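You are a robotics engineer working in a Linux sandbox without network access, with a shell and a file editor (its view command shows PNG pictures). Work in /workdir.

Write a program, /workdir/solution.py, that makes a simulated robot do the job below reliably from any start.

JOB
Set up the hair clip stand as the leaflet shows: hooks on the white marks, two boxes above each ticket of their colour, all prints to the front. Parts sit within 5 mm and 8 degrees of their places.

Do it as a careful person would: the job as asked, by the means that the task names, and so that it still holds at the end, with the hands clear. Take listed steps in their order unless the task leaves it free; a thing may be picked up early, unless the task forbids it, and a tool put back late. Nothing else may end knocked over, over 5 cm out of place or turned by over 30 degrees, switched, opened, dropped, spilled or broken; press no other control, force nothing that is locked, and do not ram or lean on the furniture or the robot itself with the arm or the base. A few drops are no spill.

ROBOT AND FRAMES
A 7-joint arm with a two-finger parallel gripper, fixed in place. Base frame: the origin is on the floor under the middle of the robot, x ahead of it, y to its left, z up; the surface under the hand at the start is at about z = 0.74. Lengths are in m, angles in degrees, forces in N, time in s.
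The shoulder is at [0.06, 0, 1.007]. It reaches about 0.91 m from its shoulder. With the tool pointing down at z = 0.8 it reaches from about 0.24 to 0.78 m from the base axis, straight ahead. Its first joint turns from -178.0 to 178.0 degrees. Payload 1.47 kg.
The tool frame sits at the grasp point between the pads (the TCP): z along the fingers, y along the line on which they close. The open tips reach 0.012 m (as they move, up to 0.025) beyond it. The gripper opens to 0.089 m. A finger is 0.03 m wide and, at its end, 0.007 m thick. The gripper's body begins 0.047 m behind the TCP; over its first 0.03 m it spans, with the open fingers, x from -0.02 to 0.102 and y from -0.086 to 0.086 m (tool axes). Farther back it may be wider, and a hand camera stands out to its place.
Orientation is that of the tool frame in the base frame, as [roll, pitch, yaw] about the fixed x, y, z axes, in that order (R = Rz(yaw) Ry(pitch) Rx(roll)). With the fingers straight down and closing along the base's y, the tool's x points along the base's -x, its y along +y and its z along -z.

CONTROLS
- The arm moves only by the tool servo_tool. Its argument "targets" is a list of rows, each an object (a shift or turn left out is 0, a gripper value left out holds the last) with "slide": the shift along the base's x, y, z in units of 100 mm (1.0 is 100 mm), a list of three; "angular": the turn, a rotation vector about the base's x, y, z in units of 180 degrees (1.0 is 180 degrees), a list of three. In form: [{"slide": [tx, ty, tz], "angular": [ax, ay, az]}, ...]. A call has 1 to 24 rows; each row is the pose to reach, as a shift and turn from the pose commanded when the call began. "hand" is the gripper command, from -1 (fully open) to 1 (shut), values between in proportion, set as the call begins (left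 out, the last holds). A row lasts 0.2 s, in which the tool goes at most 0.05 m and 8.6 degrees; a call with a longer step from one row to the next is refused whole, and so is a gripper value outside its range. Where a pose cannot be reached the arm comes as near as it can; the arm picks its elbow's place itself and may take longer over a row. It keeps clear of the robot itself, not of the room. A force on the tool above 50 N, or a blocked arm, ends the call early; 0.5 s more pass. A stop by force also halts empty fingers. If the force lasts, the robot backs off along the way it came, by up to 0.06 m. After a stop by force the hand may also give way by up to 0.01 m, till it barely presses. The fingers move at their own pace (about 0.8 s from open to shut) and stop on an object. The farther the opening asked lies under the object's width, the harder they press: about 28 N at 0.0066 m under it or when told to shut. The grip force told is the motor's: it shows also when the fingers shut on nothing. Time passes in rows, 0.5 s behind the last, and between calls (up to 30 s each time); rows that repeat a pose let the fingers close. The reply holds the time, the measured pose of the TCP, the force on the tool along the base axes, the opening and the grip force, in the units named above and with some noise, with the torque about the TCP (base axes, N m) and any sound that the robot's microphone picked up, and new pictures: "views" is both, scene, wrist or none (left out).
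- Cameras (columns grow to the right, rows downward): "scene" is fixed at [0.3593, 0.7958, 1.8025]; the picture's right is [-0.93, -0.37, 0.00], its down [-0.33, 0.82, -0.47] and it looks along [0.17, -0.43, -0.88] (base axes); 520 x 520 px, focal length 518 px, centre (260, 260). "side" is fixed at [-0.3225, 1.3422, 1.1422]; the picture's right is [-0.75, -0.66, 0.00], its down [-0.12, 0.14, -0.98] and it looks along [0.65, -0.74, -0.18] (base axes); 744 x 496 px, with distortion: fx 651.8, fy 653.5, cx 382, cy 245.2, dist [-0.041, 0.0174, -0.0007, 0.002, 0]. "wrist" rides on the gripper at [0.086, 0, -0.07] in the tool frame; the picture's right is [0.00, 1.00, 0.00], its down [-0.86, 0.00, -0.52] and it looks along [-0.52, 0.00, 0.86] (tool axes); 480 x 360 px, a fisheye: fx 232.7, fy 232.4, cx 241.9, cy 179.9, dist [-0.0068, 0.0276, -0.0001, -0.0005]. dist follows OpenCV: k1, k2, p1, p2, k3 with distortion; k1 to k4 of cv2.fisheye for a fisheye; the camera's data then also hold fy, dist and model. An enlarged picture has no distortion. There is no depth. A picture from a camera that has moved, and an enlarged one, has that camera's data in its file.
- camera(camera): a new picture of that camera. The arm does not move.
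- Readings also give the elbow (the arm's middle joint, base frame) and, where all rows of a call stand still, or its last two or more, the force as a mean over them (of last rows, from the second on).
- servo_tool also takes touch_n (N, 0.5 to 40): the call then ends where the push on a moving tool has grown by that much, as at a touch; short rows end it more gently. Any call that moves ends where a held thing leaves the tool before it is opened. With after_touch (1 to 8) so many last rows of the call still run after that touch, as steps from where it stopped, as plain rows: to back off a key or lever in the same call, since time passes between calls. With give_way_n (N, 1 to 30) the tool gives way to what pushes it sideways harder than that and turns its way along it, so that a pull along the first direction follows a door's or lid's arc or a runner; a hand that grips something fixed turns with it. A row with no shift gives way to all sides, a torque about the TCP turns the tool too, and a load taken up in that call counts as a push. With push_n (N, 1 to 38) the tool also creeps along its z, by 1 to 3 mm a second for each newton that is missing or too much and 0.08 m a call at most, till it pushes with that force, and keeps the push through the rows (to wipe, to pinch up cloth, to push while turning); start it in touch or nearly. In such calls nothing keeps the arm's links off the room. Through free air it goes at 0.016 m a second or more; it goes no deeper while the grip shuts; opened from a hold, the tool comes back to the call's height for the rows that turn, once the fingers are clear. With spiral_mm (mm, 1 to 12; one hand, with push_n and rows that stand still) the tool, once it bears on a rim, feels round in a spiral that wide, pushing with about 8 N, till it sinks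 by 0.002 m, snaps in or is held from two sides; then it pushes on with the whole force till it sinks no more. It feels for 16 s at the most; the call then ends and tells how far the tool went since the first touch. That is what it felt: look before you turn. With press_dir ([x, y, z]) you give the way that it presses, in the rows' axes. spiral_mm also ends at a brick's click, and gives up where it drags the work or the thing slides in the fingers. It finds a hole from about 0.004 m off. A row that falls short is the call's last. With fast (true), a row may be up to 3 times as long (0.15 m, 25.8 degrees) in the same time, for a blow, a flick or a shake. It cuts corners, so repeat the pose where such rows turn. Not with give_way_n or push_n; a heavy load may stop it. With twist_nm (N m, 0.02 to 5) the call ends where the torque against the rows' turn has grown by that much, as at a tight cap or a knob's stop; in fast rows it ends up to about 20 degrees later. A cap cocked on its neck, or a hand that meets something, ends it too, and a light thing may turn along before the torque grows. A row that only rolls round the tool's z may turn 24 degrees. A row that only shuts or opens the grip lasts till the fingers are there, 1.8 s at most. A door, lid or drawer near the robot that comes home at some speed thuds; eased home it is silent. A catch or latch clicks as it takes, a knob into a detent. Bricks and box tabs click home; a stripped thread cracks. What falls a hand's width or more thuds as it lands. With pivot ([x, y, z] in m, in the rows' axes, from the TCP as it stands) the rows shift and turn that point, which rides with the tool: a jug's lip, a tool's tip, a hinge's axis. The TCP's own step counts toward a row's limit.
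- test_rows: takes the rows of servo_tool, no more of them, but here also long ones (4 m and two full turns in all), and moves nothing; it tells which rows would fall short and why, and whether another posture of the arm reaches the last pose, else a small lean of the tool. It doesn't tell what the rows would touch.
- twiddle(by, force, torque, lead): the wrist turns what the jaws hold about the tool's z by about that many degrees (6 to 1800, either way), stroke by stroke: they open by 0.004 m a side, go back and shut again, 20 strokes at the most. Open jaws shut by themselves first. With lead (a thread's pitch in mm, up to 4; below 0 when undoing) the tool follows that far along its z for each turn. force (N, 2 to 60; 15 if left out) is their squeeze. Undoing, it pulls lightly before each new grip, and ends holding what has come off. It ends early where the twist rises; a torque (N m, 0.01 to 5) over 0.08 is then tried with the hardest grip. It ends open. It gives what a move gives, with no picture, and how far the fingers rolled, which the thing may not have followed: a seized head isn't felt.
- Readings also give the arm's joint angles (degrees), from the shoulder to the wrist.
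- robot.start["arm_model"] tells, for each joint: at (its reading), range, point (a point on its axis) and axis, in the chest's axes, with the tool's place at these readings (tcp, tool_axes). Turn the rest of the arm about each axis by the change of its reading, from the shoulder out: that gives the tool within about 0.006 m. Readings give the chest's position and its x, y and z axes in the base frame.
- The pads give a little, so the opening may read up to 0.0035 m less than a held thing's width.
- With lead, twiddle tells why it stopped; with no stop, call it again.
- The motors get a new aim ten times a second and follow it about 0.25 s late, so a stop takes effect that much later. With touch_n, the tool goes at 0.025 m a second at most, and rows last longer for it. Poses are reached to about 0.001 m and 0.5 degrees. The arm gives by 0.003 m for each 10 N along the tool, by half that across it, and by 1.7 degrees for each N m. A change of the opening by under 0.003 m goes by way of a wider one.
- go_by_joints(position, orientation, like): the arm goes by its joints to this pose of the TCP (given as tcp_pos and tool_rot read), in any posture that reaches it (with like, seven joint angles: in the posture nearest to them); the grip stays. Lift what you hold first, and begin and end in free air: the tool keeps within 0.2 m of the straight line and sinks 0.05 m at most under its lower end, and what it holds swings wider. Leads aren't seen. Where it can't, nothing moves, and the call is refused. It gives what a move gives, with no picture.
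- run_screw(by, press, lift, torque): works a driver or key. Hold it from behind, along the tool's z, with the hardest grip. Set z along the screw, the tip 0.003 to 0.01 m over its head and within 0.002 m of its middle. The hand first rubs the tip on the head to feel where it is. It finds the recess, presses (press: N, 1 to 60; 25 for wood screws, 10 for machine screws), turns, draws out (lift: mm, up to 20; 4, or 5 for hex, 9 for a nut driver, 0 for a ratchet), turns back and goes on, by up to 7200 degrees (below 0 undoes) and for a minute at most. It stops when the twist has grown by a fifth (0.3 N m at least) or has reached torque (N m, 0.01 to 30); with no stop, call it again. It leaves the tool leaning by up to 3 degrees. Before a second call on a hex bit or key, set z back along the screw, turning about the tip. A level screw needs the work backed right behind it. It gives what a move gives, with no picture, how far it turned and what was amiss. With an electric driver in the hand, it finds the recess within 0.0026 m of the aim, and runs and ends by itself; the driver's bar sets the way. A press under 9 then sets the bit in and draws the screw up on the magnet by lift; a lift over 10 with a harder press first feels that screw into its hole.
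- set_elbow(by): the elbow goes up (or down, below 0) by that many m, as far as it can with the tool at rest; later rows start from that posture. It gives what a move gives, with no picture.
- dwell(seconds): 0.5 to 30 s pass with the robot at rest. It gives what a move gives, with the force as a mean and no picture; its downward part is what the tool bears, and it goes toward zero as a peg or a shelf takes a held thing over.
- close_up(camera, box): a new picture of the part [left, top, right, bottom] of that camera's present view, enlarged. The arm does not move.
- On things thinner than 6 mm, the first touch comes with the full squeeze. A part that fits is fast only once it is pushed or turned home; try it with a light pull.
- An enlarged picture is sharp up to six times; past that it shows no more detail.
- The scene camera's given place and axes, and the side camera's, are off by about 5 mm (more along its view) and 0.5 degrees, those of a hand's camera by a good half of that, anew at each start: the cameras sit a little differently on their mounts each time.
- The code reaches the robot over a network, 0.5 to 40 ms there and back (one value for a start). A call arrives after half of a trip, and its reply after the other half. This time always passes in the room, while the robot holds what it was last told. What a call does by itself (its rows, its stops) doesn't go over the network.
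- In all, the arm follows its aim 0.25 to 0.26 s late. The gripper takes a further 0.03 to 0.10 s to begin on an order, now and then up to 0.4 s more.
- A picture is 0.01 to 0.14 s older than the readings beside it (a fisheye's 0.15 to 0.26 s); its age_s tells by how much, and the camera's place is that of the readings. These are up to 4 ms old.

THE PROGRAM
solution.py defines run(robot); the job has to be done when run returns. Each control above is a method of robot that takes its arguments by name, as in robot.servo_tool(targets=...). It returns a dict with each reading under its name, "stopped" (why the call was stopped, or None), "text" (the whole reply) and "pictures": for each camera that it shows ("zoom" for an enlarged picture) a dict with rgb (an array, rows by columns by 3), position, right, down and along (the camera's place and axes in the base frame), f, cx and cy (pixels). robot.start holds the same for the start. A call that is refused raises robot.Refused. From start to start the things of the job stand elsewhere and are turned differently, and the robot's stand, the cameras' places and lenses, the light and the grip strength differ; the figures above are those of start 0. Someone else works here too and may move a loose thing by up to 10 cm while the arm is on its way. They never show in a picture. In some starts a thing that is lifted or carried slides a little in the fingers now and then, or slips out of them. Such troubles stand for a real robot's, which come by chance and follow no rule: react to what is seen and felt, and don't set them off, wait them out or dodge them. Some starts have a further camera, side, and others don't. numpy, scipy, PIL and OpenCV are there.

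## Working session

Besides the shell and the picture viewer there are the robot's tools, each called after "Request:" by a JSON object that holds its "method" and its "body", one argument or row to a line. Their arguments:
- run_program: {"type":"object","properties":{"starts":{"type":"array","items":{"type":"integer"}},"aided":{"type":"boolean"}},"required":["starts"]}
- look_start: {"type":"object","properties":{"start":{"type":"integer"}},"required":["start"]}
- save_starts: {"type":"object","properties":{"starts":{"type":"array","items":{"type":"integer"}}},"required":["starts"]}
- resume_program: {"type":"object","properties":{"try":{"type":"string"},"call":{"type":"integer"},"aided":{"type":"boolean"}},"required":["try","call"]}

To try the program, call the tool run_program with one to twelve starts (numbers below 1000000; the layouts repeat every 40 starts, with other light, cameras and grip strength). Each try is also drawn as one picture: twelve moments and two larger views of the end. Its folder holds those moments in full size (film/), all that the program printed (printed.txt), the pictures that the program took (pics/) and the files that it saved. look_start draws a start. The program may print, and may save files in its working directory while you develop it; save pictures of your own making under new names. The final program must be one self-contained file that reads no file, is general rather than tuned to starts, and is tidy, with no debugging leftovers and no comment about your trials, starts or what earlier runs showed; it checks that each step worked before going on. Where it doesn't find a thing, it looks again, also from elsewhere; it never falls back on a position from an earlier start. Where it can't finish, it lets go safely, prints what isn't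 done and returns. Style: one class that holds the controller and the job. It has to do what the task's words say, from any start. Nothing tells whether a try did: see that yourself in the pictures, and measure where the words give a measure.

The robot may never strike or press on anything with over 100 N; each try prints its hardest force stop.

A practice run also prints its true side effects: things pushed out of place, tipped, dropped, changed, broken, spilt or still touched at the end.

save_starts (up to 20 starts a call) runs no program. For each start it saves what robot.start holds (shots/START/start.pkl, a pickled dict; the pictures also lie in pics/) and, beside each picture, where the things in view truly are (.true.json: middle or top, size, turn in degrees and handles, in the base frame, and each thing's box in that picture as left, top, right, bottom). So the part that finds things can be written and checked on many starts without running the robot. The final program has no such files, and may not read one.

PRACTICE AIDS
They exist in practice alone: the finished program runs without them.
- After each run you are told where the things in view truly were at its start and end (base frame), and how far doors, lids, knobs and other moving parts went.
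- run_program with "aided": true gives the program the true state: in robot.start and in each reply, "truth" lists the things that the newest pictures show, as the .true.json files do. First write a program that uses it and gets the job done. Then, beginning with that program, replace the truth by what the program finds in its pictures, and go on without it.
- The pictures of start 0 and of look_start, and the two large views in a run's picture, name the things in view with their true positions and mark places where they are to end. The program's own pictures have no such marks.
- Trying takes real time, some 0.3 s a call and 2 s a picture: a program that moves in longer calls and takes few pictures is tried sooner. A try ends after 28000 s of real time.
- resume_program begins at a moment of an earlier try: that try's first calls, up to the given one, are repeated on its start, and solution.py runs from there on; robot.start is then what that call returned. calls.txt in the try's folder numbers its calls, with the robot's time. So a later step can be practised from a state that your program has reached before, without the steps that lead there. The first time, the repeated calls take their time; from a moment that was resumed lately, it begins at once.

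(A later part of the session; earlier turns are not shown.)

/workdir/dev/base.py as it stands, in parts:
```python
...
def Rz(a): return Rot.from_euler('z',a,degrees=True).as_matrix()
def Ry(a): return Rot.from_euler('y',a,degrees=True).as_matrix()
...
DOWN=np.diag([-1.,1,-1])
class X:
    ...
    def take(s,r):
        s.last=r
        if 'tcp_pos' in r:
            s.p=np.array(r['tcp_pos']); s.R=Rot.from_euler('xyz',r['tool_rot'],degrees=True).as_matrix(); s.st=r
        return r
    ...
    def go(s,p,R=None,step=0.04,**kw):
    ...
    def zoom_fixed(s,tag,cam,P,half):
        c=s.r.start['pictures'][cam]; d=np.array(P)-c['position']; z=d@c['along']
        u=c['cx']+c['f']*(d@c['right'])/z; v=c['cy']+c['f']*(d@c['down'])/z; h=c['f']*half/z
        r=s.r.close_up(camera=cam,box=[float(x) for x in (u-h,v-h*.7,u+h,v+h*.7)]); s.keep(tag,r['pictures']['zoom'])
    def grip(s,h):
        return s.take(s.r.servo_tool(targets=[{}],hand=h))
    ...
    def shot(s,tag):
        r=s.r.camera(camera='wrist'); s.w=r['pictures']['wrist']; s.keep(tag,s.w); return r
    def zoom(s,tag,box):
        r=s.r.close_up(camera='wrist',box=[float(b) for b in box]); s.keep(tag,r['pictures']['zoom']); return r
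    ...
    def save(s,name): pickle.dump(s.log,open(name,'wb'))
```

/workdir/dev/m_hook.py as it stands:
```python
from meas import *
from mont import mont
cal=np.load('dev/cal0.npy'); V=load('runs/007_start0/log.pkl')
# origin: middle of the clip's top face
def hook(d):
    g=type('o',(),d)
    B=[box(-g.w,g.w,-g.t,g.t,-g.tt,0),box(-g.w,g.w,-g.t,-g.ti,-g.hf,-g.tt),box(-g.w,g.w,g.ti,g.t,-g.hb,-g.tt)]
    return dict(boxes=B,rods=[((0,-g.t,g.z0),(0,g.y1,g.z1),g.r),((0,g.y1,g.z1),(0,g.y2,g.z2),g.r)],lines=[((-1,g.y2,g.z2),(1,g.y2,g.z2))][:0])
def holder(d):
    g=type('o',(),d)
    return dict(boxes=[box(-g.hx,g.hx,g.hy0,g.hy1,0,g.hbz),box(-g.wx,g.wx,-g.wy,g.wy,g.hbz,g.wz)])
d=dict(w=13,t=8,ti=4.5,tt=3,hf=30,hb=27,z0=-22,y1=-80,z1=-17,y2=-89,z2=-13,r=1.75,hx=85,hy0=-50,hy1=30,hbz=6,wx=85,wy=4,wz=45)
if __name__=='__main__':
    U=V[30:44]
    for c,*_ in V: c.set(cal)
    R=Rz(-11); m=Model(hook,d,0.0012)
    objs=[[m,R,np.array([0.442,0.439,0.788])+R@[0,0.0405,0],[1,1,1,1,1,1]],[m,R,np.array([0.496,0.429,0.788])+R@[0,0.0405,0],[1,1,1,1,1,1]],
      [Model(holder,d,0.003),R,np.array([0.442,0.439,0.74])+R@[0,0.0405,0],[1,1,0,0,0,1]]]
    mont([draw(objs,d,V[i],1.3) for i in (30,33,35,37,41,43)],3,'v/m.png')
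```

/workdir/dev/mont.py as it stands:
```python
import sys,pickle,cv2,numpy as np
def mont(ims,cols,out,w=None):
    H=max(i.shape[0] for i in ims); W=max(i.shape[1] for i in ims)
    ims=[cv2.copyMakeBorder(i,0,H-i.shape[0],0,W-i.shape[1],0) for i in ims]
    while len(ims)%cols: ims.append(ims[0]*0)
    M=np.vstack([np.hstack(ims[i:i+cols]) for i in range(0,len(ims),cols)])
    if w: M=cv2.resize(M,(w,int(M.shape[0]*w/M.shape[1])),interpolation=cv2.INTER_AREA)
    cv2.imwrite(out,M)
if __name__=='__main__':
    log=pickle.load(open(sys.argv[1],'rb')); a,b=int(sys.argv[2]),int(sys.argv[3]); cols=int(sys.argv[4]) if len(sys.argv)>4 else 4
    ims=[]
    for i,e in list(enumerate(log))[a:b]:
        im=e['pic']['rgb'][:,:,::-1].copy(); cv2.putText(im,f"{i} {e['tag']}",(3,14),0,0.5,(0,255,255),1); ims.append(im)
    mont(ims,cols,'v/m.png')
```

View /workdir/v/m.png

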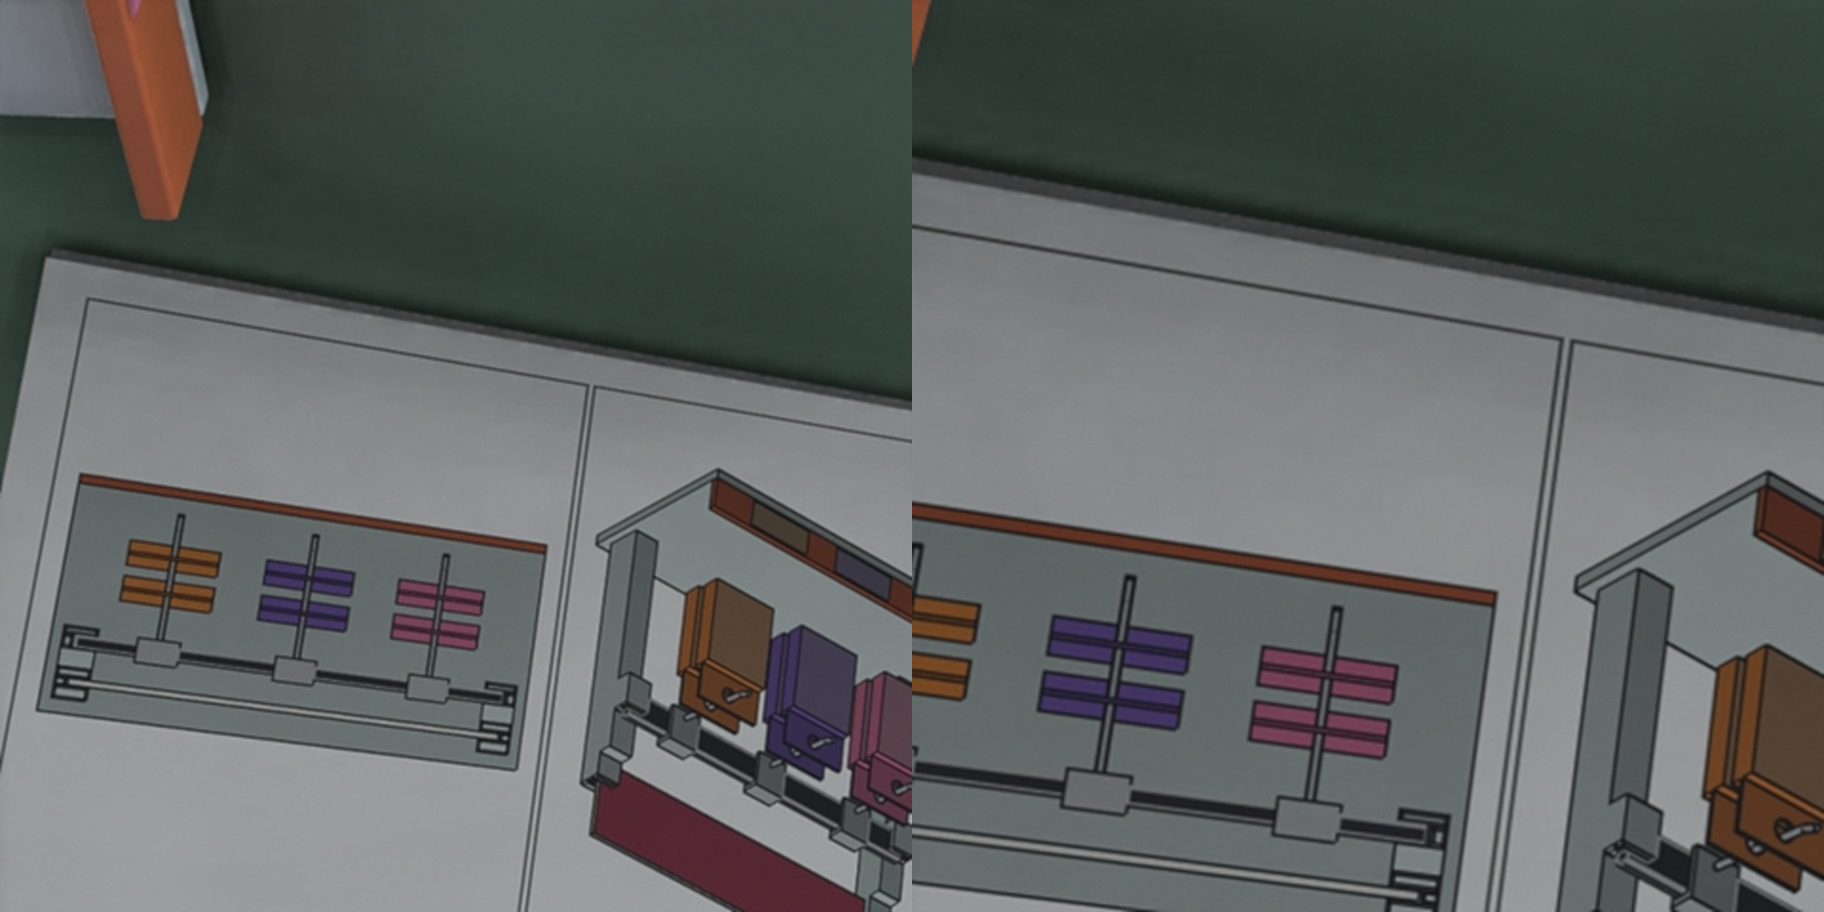

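```bash
cd /workdir; python3 - <<'EOF'
import sys; sys.path.insert(0,'dev')
from m_hook import *
src=np.float32([[80,474],[547,546],[516,770],[37,710]]); dst=np.float32([[150,-75],[-150,-75],[-150,75],[150,75]])
H=cv2.getPerspectiveTransform(src,dst)
f=lambda *p:print(cv2.perspectiveTransform(np.float32([p]),H)[0].round(1).tolist())
im=cv2.resize(V[44][0].img[:,:,::-1],None,fx=1.9,fy=1.9,interpolation=cv2.INTER_CUBIC)
S=np.array([[5,0,800],[0,-5,425],[0,0,1.]])
o=cv2.warpPerspective(im,S@H,(1600,850),flags=cv2.INTER_CUBIC)
o=(255*(o/255)**.6).astype(np.uint8)
for y in range(-70,80,10):
    cv2.line(o,(0,425-5*y),(25,425-5*y),(0,0,255),1); cv2.line(o,(560,425-5*y),(630,425-5*y),(0,0,255),1); cv2.putText(o,str(y),(570,422-5*y),0,.4,(0,0,255))
for x in (-85,0,85): cv2.line(o,(800+5*x,760),(800+5*x,850),(0,0,255),1)
g=cv2.cvtColor(o,cv2.COLOR_BGR2GRAY).astype(float)
from scipy.signal import find_peaks
for x in (-100,-70,-15,15,70,100):
    p=g[:,800+5*x-15:800+5*x+15].mean(1); k,_=find_peaks(-p,prominence=6); print(x,((425-k)/5).round(1))
# fingers
F=[cv2.resize((255*(V[i][0].img[:,:,::-1]/255)**.5).astype(np.uint8),None,fx=10/9,fy=10/9)[:533,:533] for i in (56,58,60)]
mont([o,np.hstack(F)],1,'v/m.png')
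EOF
```

```text
-100 [ 74.8  57.2  52.6  34.   29.6  22.8   0.2  -7.2 -15.2 -22.8 -30.8 -38.2 -70.4 -74.8]
-70 [ 74.8  57.2  52.8  34.   29.8  22.4   0.2  -7.4 -15.4 -22.8 -30.8 -38.4 -70.4 -75. ]
-15 [ 74.8  57.2  52.8  34.   29.8  22.8   0.   -7.4 -15.  -23.  -31.  -38.  -70.2 -74.8]
15 [ 74.8  57.2  52.8  37.4  33.8  29.2  22.4   0.   -8.  -15.  -22.8 -30.  -30.4 -38.  -70.2 -74.8]
70 [ 74.8  57.2  52.8  34.   29.4  23.    0.4  -7.  -15.2 -22.6 -30.6 -38.2 -70.2 -74.8]
100 [ 74.8  57.2  52.6  37.4  34.2  30.   22.2   0.4  -7.4 -15.2 -22.6 -31.2 -38.2 -70.  -74.8]
```

View /workdir/v/m.png

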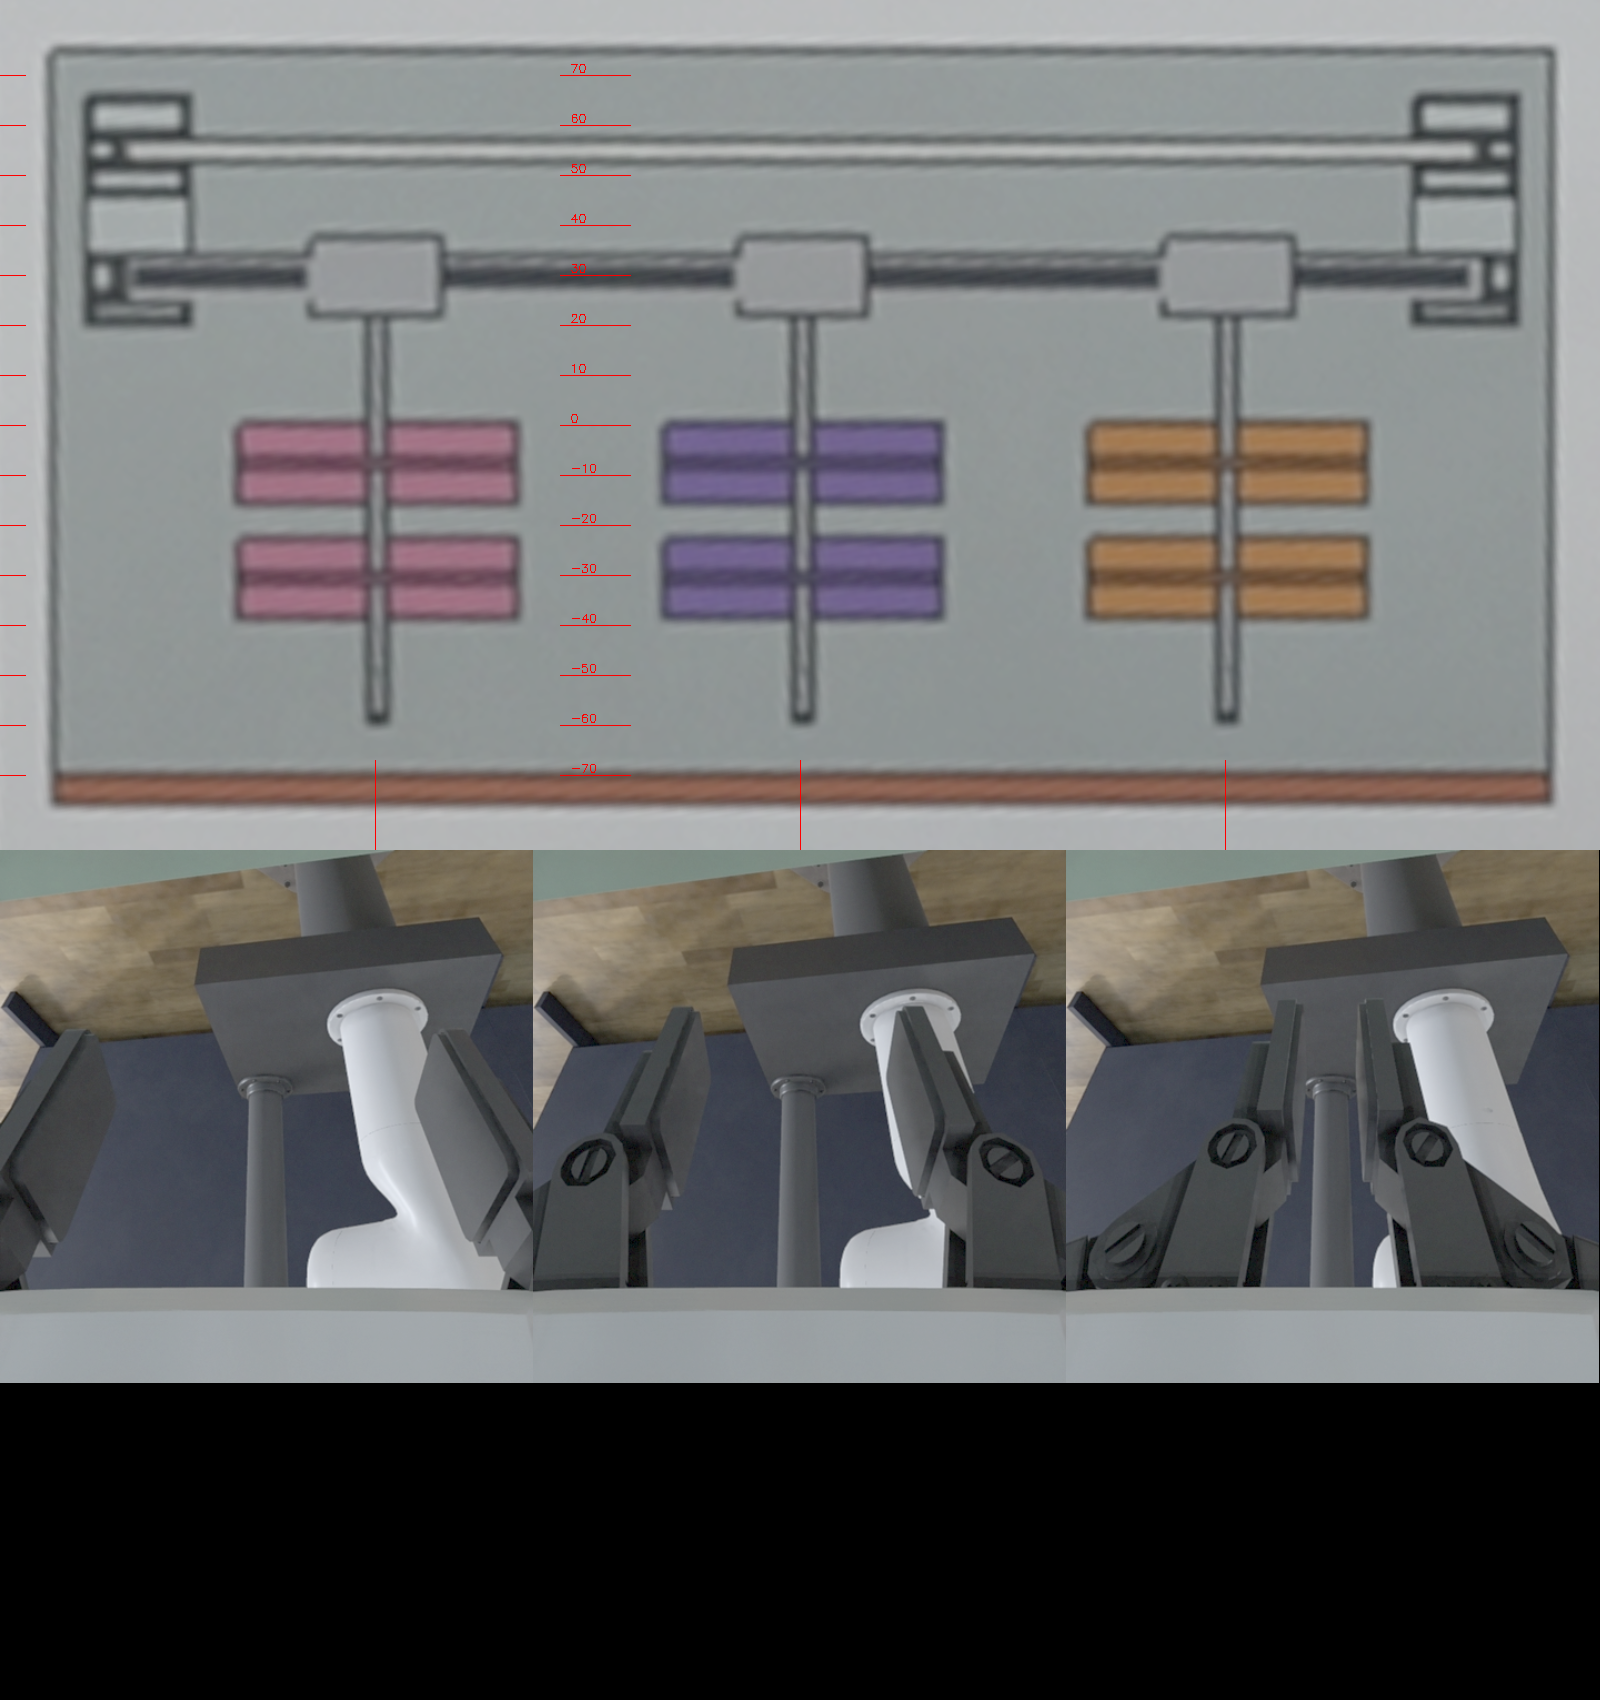

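```bash
cd /workdir; cat dev/base.py > solution.py; cat >> solution.py <<'EOF'
def run(robot):
    x=X(robot); T=time.time
    def rest(): x.take(robot.dwell(seconds=0.5))
    def err(p,R): return np.round((x.p-p)*1000,1),np.round(np.degrees(Rot.from_matrix(x.R@R.T).as_rotvec()),2)
    def fine(p,R,n=3):
        for k in range(n):
            r=x.take(robot.servo_tool(targets=[dict(slide=list((p-x.p)*10),angular=list(Rot.from_matrix(R@x.R.T).as_rotvec()/np.pi))]))
            print('  fine',*err(p,R),r['joint angles'],r['time_s'])
    def gj(p,R,like):
        t=T(); r=x.take(robot.go_by_joints(position=list(p),orientation=list(Rot.from_matrix(R).as_euler('xyz',degrees=True)),like=like))
        print('gj',*err(p,R),r['joint angles'],r['time_s'],'real',T()-t); return r
    p=np.array([0.45,0.3,1.05]); R=Rz(-120)@DOWN
    print(gj(p,R,[37,10,0,90,0,80,-20])['text']); fine(p,R)
    R=Rz(-260)@DOWN
    gj(p,R,[37,10,0,90,0,80,120]); fine(p,R)
    R=Rz(37)@DOWN
    gj(p,R,[80,10,-40,90,0,80,-150]); fine(p,R)
    B=np.array([0.502,0.601,0.766]); R=Rz(2+180)@Ry(0)@DOWN; R=Rz(2)@Ry(-22)@Rz(180)@DOWN
    p=B+[-0.03,0,0.06]
    gj(np.array([0.42,0.5,0.98]),R,[54,40,0,70,0,70,50])
    x.grip(0.2)
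    t=T(); x.go(p,R); print('real',T()-t,x.st['time_s']); fine(p,R,2)
    t=T(); x.shot('pre'); print('real pic',T()-t)
    p=B+[0,0,-0.012]-R[:,2]*0.024
    r=x.go(p,R,step=0.01,touch_n=5); print(r['text']); fine(p,R,2)
    t=T(); print(x.take(robot.dwell(seconds=5))['text']); print('real dwell',T()-t)
    print(x.grip(1)['text'])
    x.go(p+[0,0,0.03],R,step=0.01); print(x.take(robot.dwell(seconds=2))['text'])
    x.shot('held'); t=T(); x.zoom('held',[142,0,342,360]); print('real zoom',T()-t)
    G=(x.R.T@(B+[0,0,0.03]-x.p),x.R.T@Rz(2))
    x.go([0.42,0.5,1.0],R)
    S=np.array([0.5749,0.2639,0.74]); RS=Rz(-172.42)
    Rb=RS@Rz(180); R=Rb@G[1].T; top=S+RS@[0,0.0303,0.172]; p=top-R@G[0]
    x.go(p+[0,0,0.09],R); x.go(p+[0,0,0.024],R); fine(p+[0,0,0.024],R); rest()
    x.shot('over'); t=T(); x.zoom_fixed('over','scene',top,0.2); print('real zoom scene',T()-t); x.zoom_fixed('over','side',top,0.2)
    t=T(); r=x.go(p+[0,0,-0.003],R,step=0.003,touch_n=4); print(r['text'],T()-t)
    print(x.grip(0.4)['text']); x.go(x.p+[0,0,0.06],R); rest()
    x.zoom_fixed('done','side',top,0.2); x.shot('done')
    x.save('log.pkl')
EOF
```

```text
(no output)
```

Request:
{"method": "run_program", "body": {
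  "starts": [0],
  "aided": true
}}

```text
start 0: the program ran to its end; ended at 58 s after 43 calls; force stops 0; side effects: none; picture: runs/008_start0/film.png
truly, at the start (base frame, m): peg stand middle [0.575, 0.263, 0.85], turned -172.0 degrees; hook bar middle [0.502, 0.601, 0.755], turned 2.0 degrees; header sign middle [0.517, -0.244, 0.775], turned -166.0 degrees; bar hook middle [0.358, 0.424, 0.752], turned -54.0 degrees; hair clip box middle [0.417, -0.094, 0.794], turned -98.0 degrees; hair clip box middle [0.548, -0.112, 0.794], turned -98.0 degrees; bar hook middle [0.442, 0.439, 0.773], turned -11.0 degrees; hair clip box middle [0.373, -0.088, 0.794], turned -98.0 degrees; hair clip box middle [0.504, -0.106, 0.794], turned -98.0 degrees; bar hook middle [0.496, 0.429, 0.773], turned -11.0 degrees; hair clip box middle [0.461, -0.1, 0.794], turned -98.0 degrees; hair clip box middle [0.591, -0.118, 0.794], turned -98.0 degrees
truly, at the end (base frame, m): peg stand middle [0.575, 0.263, 0.85], turned -172.0 degrees; hook bar middle [0.581, 0.233, 0.927], turned 7.0 degrees; header sign middle [0.517, -0.244, 0.775], turned -166.0 degrees; bar hook middle [0.358, 0.424, 0.752], turned -54.0 degrees; hair clip box middle [0.417, -0.094, 0.794], turned -98.0 degrees; hair clip box middle [0.548, -0.112, 0.794], turned -98.0 degrees; bar hook middle [0.442, 0.439, 0.773], turned -11.0 degrees; hair clip box middle [0.373, -0.088, 0.794], turned -98.0 degrees; hair clip box middle [0.504, -0.106, 0.794], turned -98.0 degrees; bar hook middle [0.496, 0.429, 0.773], turned -11.0 degrees; hair clip box middle [0.461, -0.1, 0.794], turned -98.0 degrees; hair clip box middle [0.591, -0.118, 0.794], turned -98.0 degrees; hook holder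 middle [0.448, 0.469, 0.762], turned -11.0 degrees; slotted carton middle [0.482, -0.103, 0.756], turned -98.0 degrees
l zoom 1.0974774360656738
go [0.42 0.5  1.  ] err [-1.   0.4 -0.7] [-0.18 -0.11  0.02] [60.5, 18.6, -0.1, 92.5, -22.0, 59.1, 68.1]
go [0.5708 0.2312 1.0087] err [-3.6  1.8  1.6] [0.26 0.14 0.13] [37.7, 1.5, -11.1, 115.2, -9.4, 43.3, 24.8]
go [0.5708 0.2312 0.9427] err [2.7 0.1 7.8] [ 0.23 -1.08 -0.14] [36.9, 5.7, -11.2, 120.9, -11.0, 32.3, 26.9]
  fine [2.8 0.2 7.7] [ 0.21 -0.88 -0.24] [36.8, 5.9, -11.2, 120.6, -10.8, 32.7, 26.8] 50.6
  fine [3.  0.1 7.6] [ 0.63 -0.53 -0.06] [36.5, 6.0, -11.0, 120.4, -9.6, 32.8, 25.6] 51.3
  fine [1.4 0.1 2.3] [ 0.24 -0.37  0.09] [36.6, 6.4, -11.0, 120.8, -10.2, 32.4, 26.0] 52.1
real zoom scene 0.8363833427429199
STOP time_s: 54.3
tcp_pos: [0.5727, 0.2318, 0.9419]
tool_rot: [179.8, -21.5, 7.4]
contact_force: [-0.9, -0.4, -1.0]
torque: [0.0, -0.01, -0.02]
opening: 0.0078
finger_force: 28.3
joint angles: [36.5, 6.8, -10.8, 120.5, -10.3, 32.9, 26.3]
elbow: [0.1353, 0.0442, 1.2931]
joints allow a turn about the tool's z of: [150.0, -200.0]
chest position: [-0.0, -0.0, 1.007]
chest axes: [[1.0, 0.0, 0.0], [0.0, 1.0, 0.0], [0.0, 0.0, 1.0]]
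stopped in row 3: the force on the tool changed by as much as was asked; the commanded pose now lies on the row's line, as far along as the tool got
go [0.5708 0.2312 0.9157] err [ 1.9  0.6 26.2] [-0.2   0.08 -0.05] [36.5, 6.8, -10.8, 120.5, -10.3, 32.9, 26.3]
time_s: 54.3
tcp_pos: [0.5727, 0.2318, 0.9419]
tool_rot: [179.8, -21.5, 7.4]
contact_force: [-0.9, -0.4, -1.0]
torque: [0.0, -0.01, -0.02]
opening: 0.0078
finger_force: 28.3
joint angles: [36.5, 6.8, -10.8, 120.5, -10.3, 32.9, 26.3]
elbow: [0.1353, 0.0442, 1.2931]
joints allow a turn about the tool's z of: [150.0, -200.0]
chest position: [-0.0, -0.0, 1.007]
chest axes: [[1.0, 0.0, 0.0], [0.0, 1.0, 0.0], [0.0, 0.0, 1.0]]
stopped in row 3: the force on the tool changed by as much as was asked; the commanded pose now lies on the row's line, as far along as the tool got 1.1652405261993408
time_s: 55.4
tcp_pos: [0.573, 0.2317, 0.9425]
tool_rot: [179.9, -21.5, 7.4]
contact_force: [0.6, -1.1, -0.9]
mean force: [-0.1, 0.09, -0.41]
torque: [-0.01, 0.01, 0.0]
opening: 0.0264
finger_force: 0.1
joint angles: [36.5, 6.8, -10.8, 120.4, -10.3, 32.9, 26.3]
elbow: [0.1353, 0.0442, 1.2931]
joints allow a turn about the tool's z of: [150.0, -200.0]
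chest position: [-0.0, -0.0, 1.007]
chest axes: [[1.0, 0.0, 0.0], [0.0, 1.0, 0.0], [0.0, 0.0, 1.0]]
go [0.573  0.2317 1.0025] err [-0.7 -1.4  1.2] [ 0.01 -0.1  -0.08] [36.3, 2.4, -10.2, 115.2, -9.7, 42.2, 24.9]
```

```bash
cd /workdir; d=$(ls -d runs/*start0 | tail -1); grep -v -e '^chest' -e '^elbow' -e '^joint angles' $d/printed.txt | cut -c1-220; python3 dev/mont.py $d/log.pkl 0 9 4
```

```text
gj [-0.2  0.   0.1] [-0.21  0.24 -0.  ] [42.0, 2.7, -4.6, 100.1, 0.2, 77.5, -22.6] 3.0 real 1.5932154655456543
time_s: 3.0
tcp_pos: [0.4498, 0.3, 1.0501]
tool_rot: [-179.9, 0.3, 60.0]
contact_force: [-0.3, -0.5, 0.6]
torque: [0.0, 0.01, -0.05]
opening: 0.0888
finger_force: 0.0
  fine [-0.3  0.2  0.4] [ 0.07 -0.27 -0.  ] [42.1, 2.2, -4.5, 100.7, 0.0, 76.8, -22.5] 3.7
  fine [ 1.1 -0.7  0. ] [-0.01 -0.22 -0.  ] [42.0, 2.3, -4.6, 100.6, 0.1, 76.8, -22.6] 4.5
  fine [ 0.1 -0.2  0. ] [0.34 0.38 0.  ] [41.9, 2.5, -4.7, 100.3, 0.7, 77.3, -22.9] 5.2
gj [0.3 0.  0.2] [ 0.23 -0.16  0.3 ] [41.9, 2.2, -4.5, 100.7, 0.3, 76.8, 117.1] 8.7 real 2.300490140914917
  fine [-0.8 -0.1 -0.3] [-0.43  0.13 -0.2 ] [42.0, 2.6, -4.4, 100.2, 0.0, 77.6, 117.8] 9.4
  fine [ 0.9  0.4 -0.1] [ 0.31 -0.05 -0.3 ] [41.9, 2.4, -4.5, 100.6, 0.4, 76.8, 117.6] 10.1
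  fine [-0.4  0.   0.9] [-0.35  0.24  0.2 ] [41.9, 2.7, -4.4, 100.0, 0.1, 77.7, 117.3] 10.9
gj [-0.2  0.4 -0.4] [0.02 0.14 0.2 ] [141.2, -25.4, -88.2, 99.2, -25.5, 82.5, -160.4] 17.0 real 3.768775701522827
  fine [ 0.1 -0.3  0.5] [ 0.08  0.06 -0.4 ] [141.0, -25.3, -88.1, 99.2, -25.4, 82.4, -160.0] 17.7
  fine [ 0.  -0.2  0.2] [-0.44 -0.08  0.1 ] [141.5, -25.2, -88.4, 99.1, -25.7, 82.8, -160.3] 18.5
  fine [-0.1  0.1 -0.7] [0.08 0.06 0.1 ] [141.1, -25.5, -88.1, 99.3, -25.6, 82.4, -160.3] 19.2
gj [0.1 0.2 0. ] [ 0.1  -0.1   0.14] [60.5, 19.1, -0.6, 94.9, -22.4, 55.9, 68.9] 24.4 real 3.050144672393799
go [0.472 0.601 0.826] err [ 1.5 -0.4 -1.6] [-0.1   0.1   0.06] [60.9, 53.6, -1.3, 64.8, -22.5, 52.0, 70.7]
real 0.9095571041107178 27.4
  fine [0.2 0.4 1.8] [-0.  -0.   0.1] [61.1, 53.2, -1.3, 65.0, -22.5, 52.1, 70.8] 28.2
  fine [-1.  -0.2 -0.1] [-0.09 -0.   -0.44] [61.2, 53.3, -1.5, 65.1, -22.5, 52.1, 71.4] 28.9
real pic 1.3763315677642822
go [0.493  0.6007 0.7763] err [-1.6  0.3  0.5] [-0.1   0.1  -0.04] [59.7, 60.5, -1.8, 60.4, -22.4, 49.1, 70.3]
time_s: 31.6
tcp_pos: [0.4914, 0.601, 0.7768]
tool_rot: [179.9, -21.9, 2.0]
contact_force: [-0.1, 0.1, 0.8]
torque: [0.0, 0.0, -0.01]
opening: 0.0359
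finger_force: 0.1
joints allow a turn about the tool's z of: [120.0, -260.0]
  fine [-0.1 -0.3  0.3] [-0.1   0.1   0.06] [59.6, 60.5, -1.8, 60.4, -22.4, 49.0, 70.1] 32.4
  fine [ 1.   0.4 -0.3] [ 0.11 -0.4   0.04] [59.7, 60.5, -2.1, 60.7, -22.7, 48.3, 70.6] 33.1
time_s: 38.6
tcp_pos: [0.4939, 0.6009, 0.7759]
tool_rot: [-179.9, -22.4, 2.0]
contact_force: [0.6, 0.4, 0.1]
mean force: [0.02, 0.48, 0.46]
torque: [0.03, 0.01, -0.01]
opening: 0.0359
finger_force: 0.4
real dwell 3.0277116298675537
time_s: 39.8
tcp_pos: [0.4941, 0.6015, 0.7793]
tool_rot: [-179.7, -22.5, 2.2]
contact_force: [-0.2, -0.3, 5.1]
mean force: [-0.28, -0.14, 2.91]
torque: [-0.04, 0.04, 0.14]
opening: 0.0078
finger_force: 27.9
joints allow a turn about the tool's z of: [120.0, -260.0]
go [0.493  0.6007 0.8063] err [ 0.9 -1.8 -4.1] [-0.01  0.4  -0.3 ] [59.3, 58.1, -1.3, 60.5, -21.7, 51.4, 69.1]
time_s: 43.5
tcp_pos: [0.4937, 0.5991, 0.8027]
tool_rot: [-180.0, -21.6, 1.8]
contact_force: [0.0, 0.5, -1.8]
mean force: [-0.1, -0.05, -1.25]
torque: [0.03, 0.0, 0.04]
opening: 0.0078
finger_force: 27.7
real zoom 1.0974774360656738
go [0.42 0.5  1.  ] err [-1.   0.4 -0.7] [-0.18 -0.11  0.02] [60.5, 18.6, -0.1, 92.5, -22.0, 59.1, 68.1]
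go [0.5708 0.2312 1.0087] err [-3.6  1.8  1.6] [0.26 0.14 0.13] [37.7, 1.5, -11.1, 115.2, -9.4, 43.3, 24.8]
go [0.5708 0.2312 0.9427] err [2.7 0.1 7.8] [ 0.23 -1.08 -0.14] [36.9, 5.7, -11.2, 120.9, -11.0, 32.3, 26.9]
  fine [2.8 0.2 7.7] [ 0.21 -0.88 -0.24] [36.8, 5.9, -11.2, 120.6, -10.8, 32.7, 26.8] 50.6
  fine [3.  0.1 7.6] [ 0.63 -0.53 -0.06] [36.5, 6.0, -11.0, 120.4, -9.6, 32.8, 25.6] 51.3
  fine [1.4 0.1 2.3] [ 0.24 -0.37  0.09] [36.6, 6.4, -11.0, 120.8, -10.2, 32.4, 26.0] 52.1
real zoom scene 0.8363833427429199
STOP time_s: 54.3
tcp_pos: [0.5727, 0.2318, 0.9419]
tool_rot: [179.8, -21.5, 7.4]
contact_force: [-0.9, -0.4, -1.0]
torque: [0.0, -0.01, -0.02]
opening: 0.0078
finger_force: 28.3
joints allow a turn about the tool's z of: [150.0, -200.0]
stopped in row 3: the force on the tool changed by as much as was asked; the commanded pose now lies on the row's line, as far along as the tool got
go [0.5708 0.2312 0.9157] err [ 1.9  0.6 26.2] [-0.2   0.08 -0.05] [36.5, 6.8, -10.8, 120.5, -10.3, 32.9, 26.3]
time_s: 54.3
tcp_pos: [0.5727, 0.2318, 0.9419]
tool_rot: [179.8, -21.5, 7.4]
contact_force: [-0.9, -0.4, -1.0]
torque: [0.0, -0.01, -0.02]
opening: 0.0078
finger_force: 28.3
joints allow a turn about the tool's z of: [150.0, -200.0]
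stopped in row 3: the force on the tool changed by as much as was asked; the commanded pose now lies on the row's line, as far along as the tool got 1.1652405261993408
time_s: 55.4
tcp_pos: [0.573, 0.2317, 0.9425]
tool_rot: [179.9, -21.5, 7.4]
contact_force: [0.6, -1.1, -0.9]
mean force: [-0.1, 0.09, -0.41]
torque: [-0.01, 0.01, 0.0]
opening: 0.0264
finger_force: 0.1
joints allow a turn about the tool's z of: [150.0, -200.0]
go [0.573  0.2317 1.0025] err [-0.7 -1.4  1.2] [ 0.01 -0.1  -0.08] [36.3, 2.4, -10.2, 115.2, -9.7, 42.2, 24.9]
```

View /workdir/v/m.png

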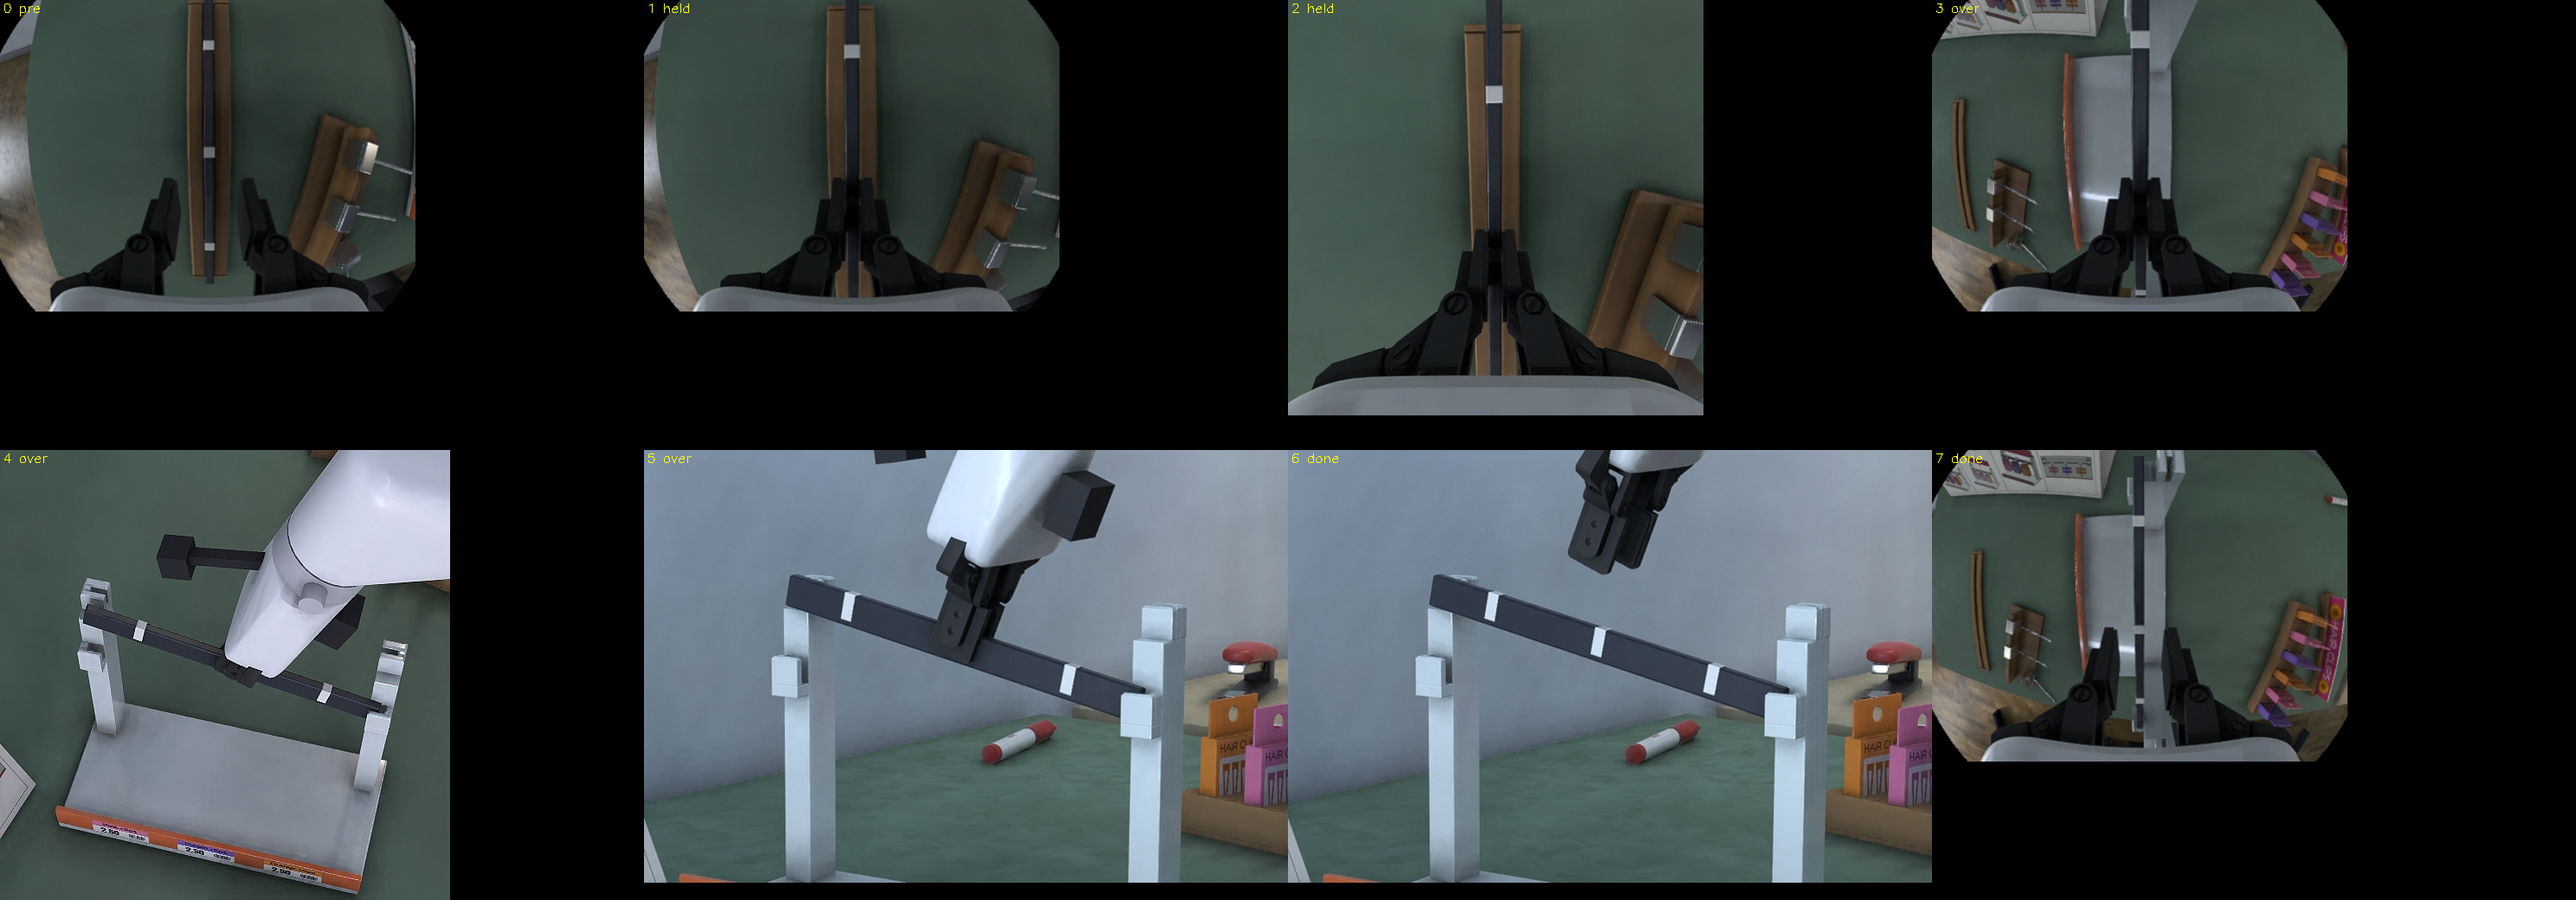

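```bash
cd /workdir; cat dev/base.py > solution.py; cat >> solution.py <<'EOF'
def run(robot):
    x=X(robot); T=time.time
    def err(p,R): return np.round((x.p-p)*1000,1),np.round(np.degrees(Rot.from_matrix(x.R@R.T).as_rotvec()),2)
    def gj(p,R,like):
        t=T(); r=x.take(robot.go_by_joints(position=list(p),orientation=list(Rot.from_matrix(R).as_euler('xyz',degrees=True)),like=like))
        print('gj',*err(p,R),r['joint angles'],r['time_s'],'real',T()-t); return r
    p=np.array([0.45,0.2,1.05]); R=Rz(-60)@DOWN
    gj(p,R,[30,10,0,90,0,80,-80])
    def st(tag,d,w=(0,0,0),n=1,hold=0,**kw):
        nonlocal p,R
        d=np.array(d)/1000; w=np.array(w)/180
        rows=[dict(slide=list(d*10*k/n),angular=list(w*k/n)) for k in list(range(1,n+1))+[n]*hold]
        r=x.take(robot.servo_tool(targets=rows,**kw)); p=p+d; R=Rot.from_rotvec(w*np.pi).as_matrix()@R
        print(tag,*err(p,R),r['joint angles'],r['time_s'],r['contact_force'])
    for k in range(3): st('noop',[0,0,0])
    for k in range(6): st('x+.2',[.2,0,0])
    for k in range(6): st('x-.2',[-.2,0,0])
    for k in range(4): st('y+.3',[0,.3,0])
    for k in range(4): st('yaw+.1',[0,0,0],[0,0,.1])
    for k in range(4): st('yaw-.1',[0,0,0],[0,0,-.1])
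    for k in range(3): st('z-5',[0,0,-5],n=2)
    for k in range(3): st('z-5 touch',[0,0,-5],n=2,touch_n=3)
    for k in range(2): st('z+15 hold',[0,0,15],n=2,hold=4)
    st('y+100',[0,100,0],n=3); st('noop',[0,0,0]); st('noop',[0,0,0])
    st('y-100 fast',[0,-100,0],n=1,fast=True); st('noop',[0,0,0]); st('noop',[0,0,0])
    for k in range(3):
        p=p+[0,0,-0.005]; gj(p,R,x.st['joint angles'])
    p=p+[0.0005,0,0]; gj(p,R,x.st['joint angles'])
    st('yaw fast',[0,0,0],[0,0,-150],n=7,fast=True)
    st('noop',[0,0,0])
EOF
```

```text
(no output)
```

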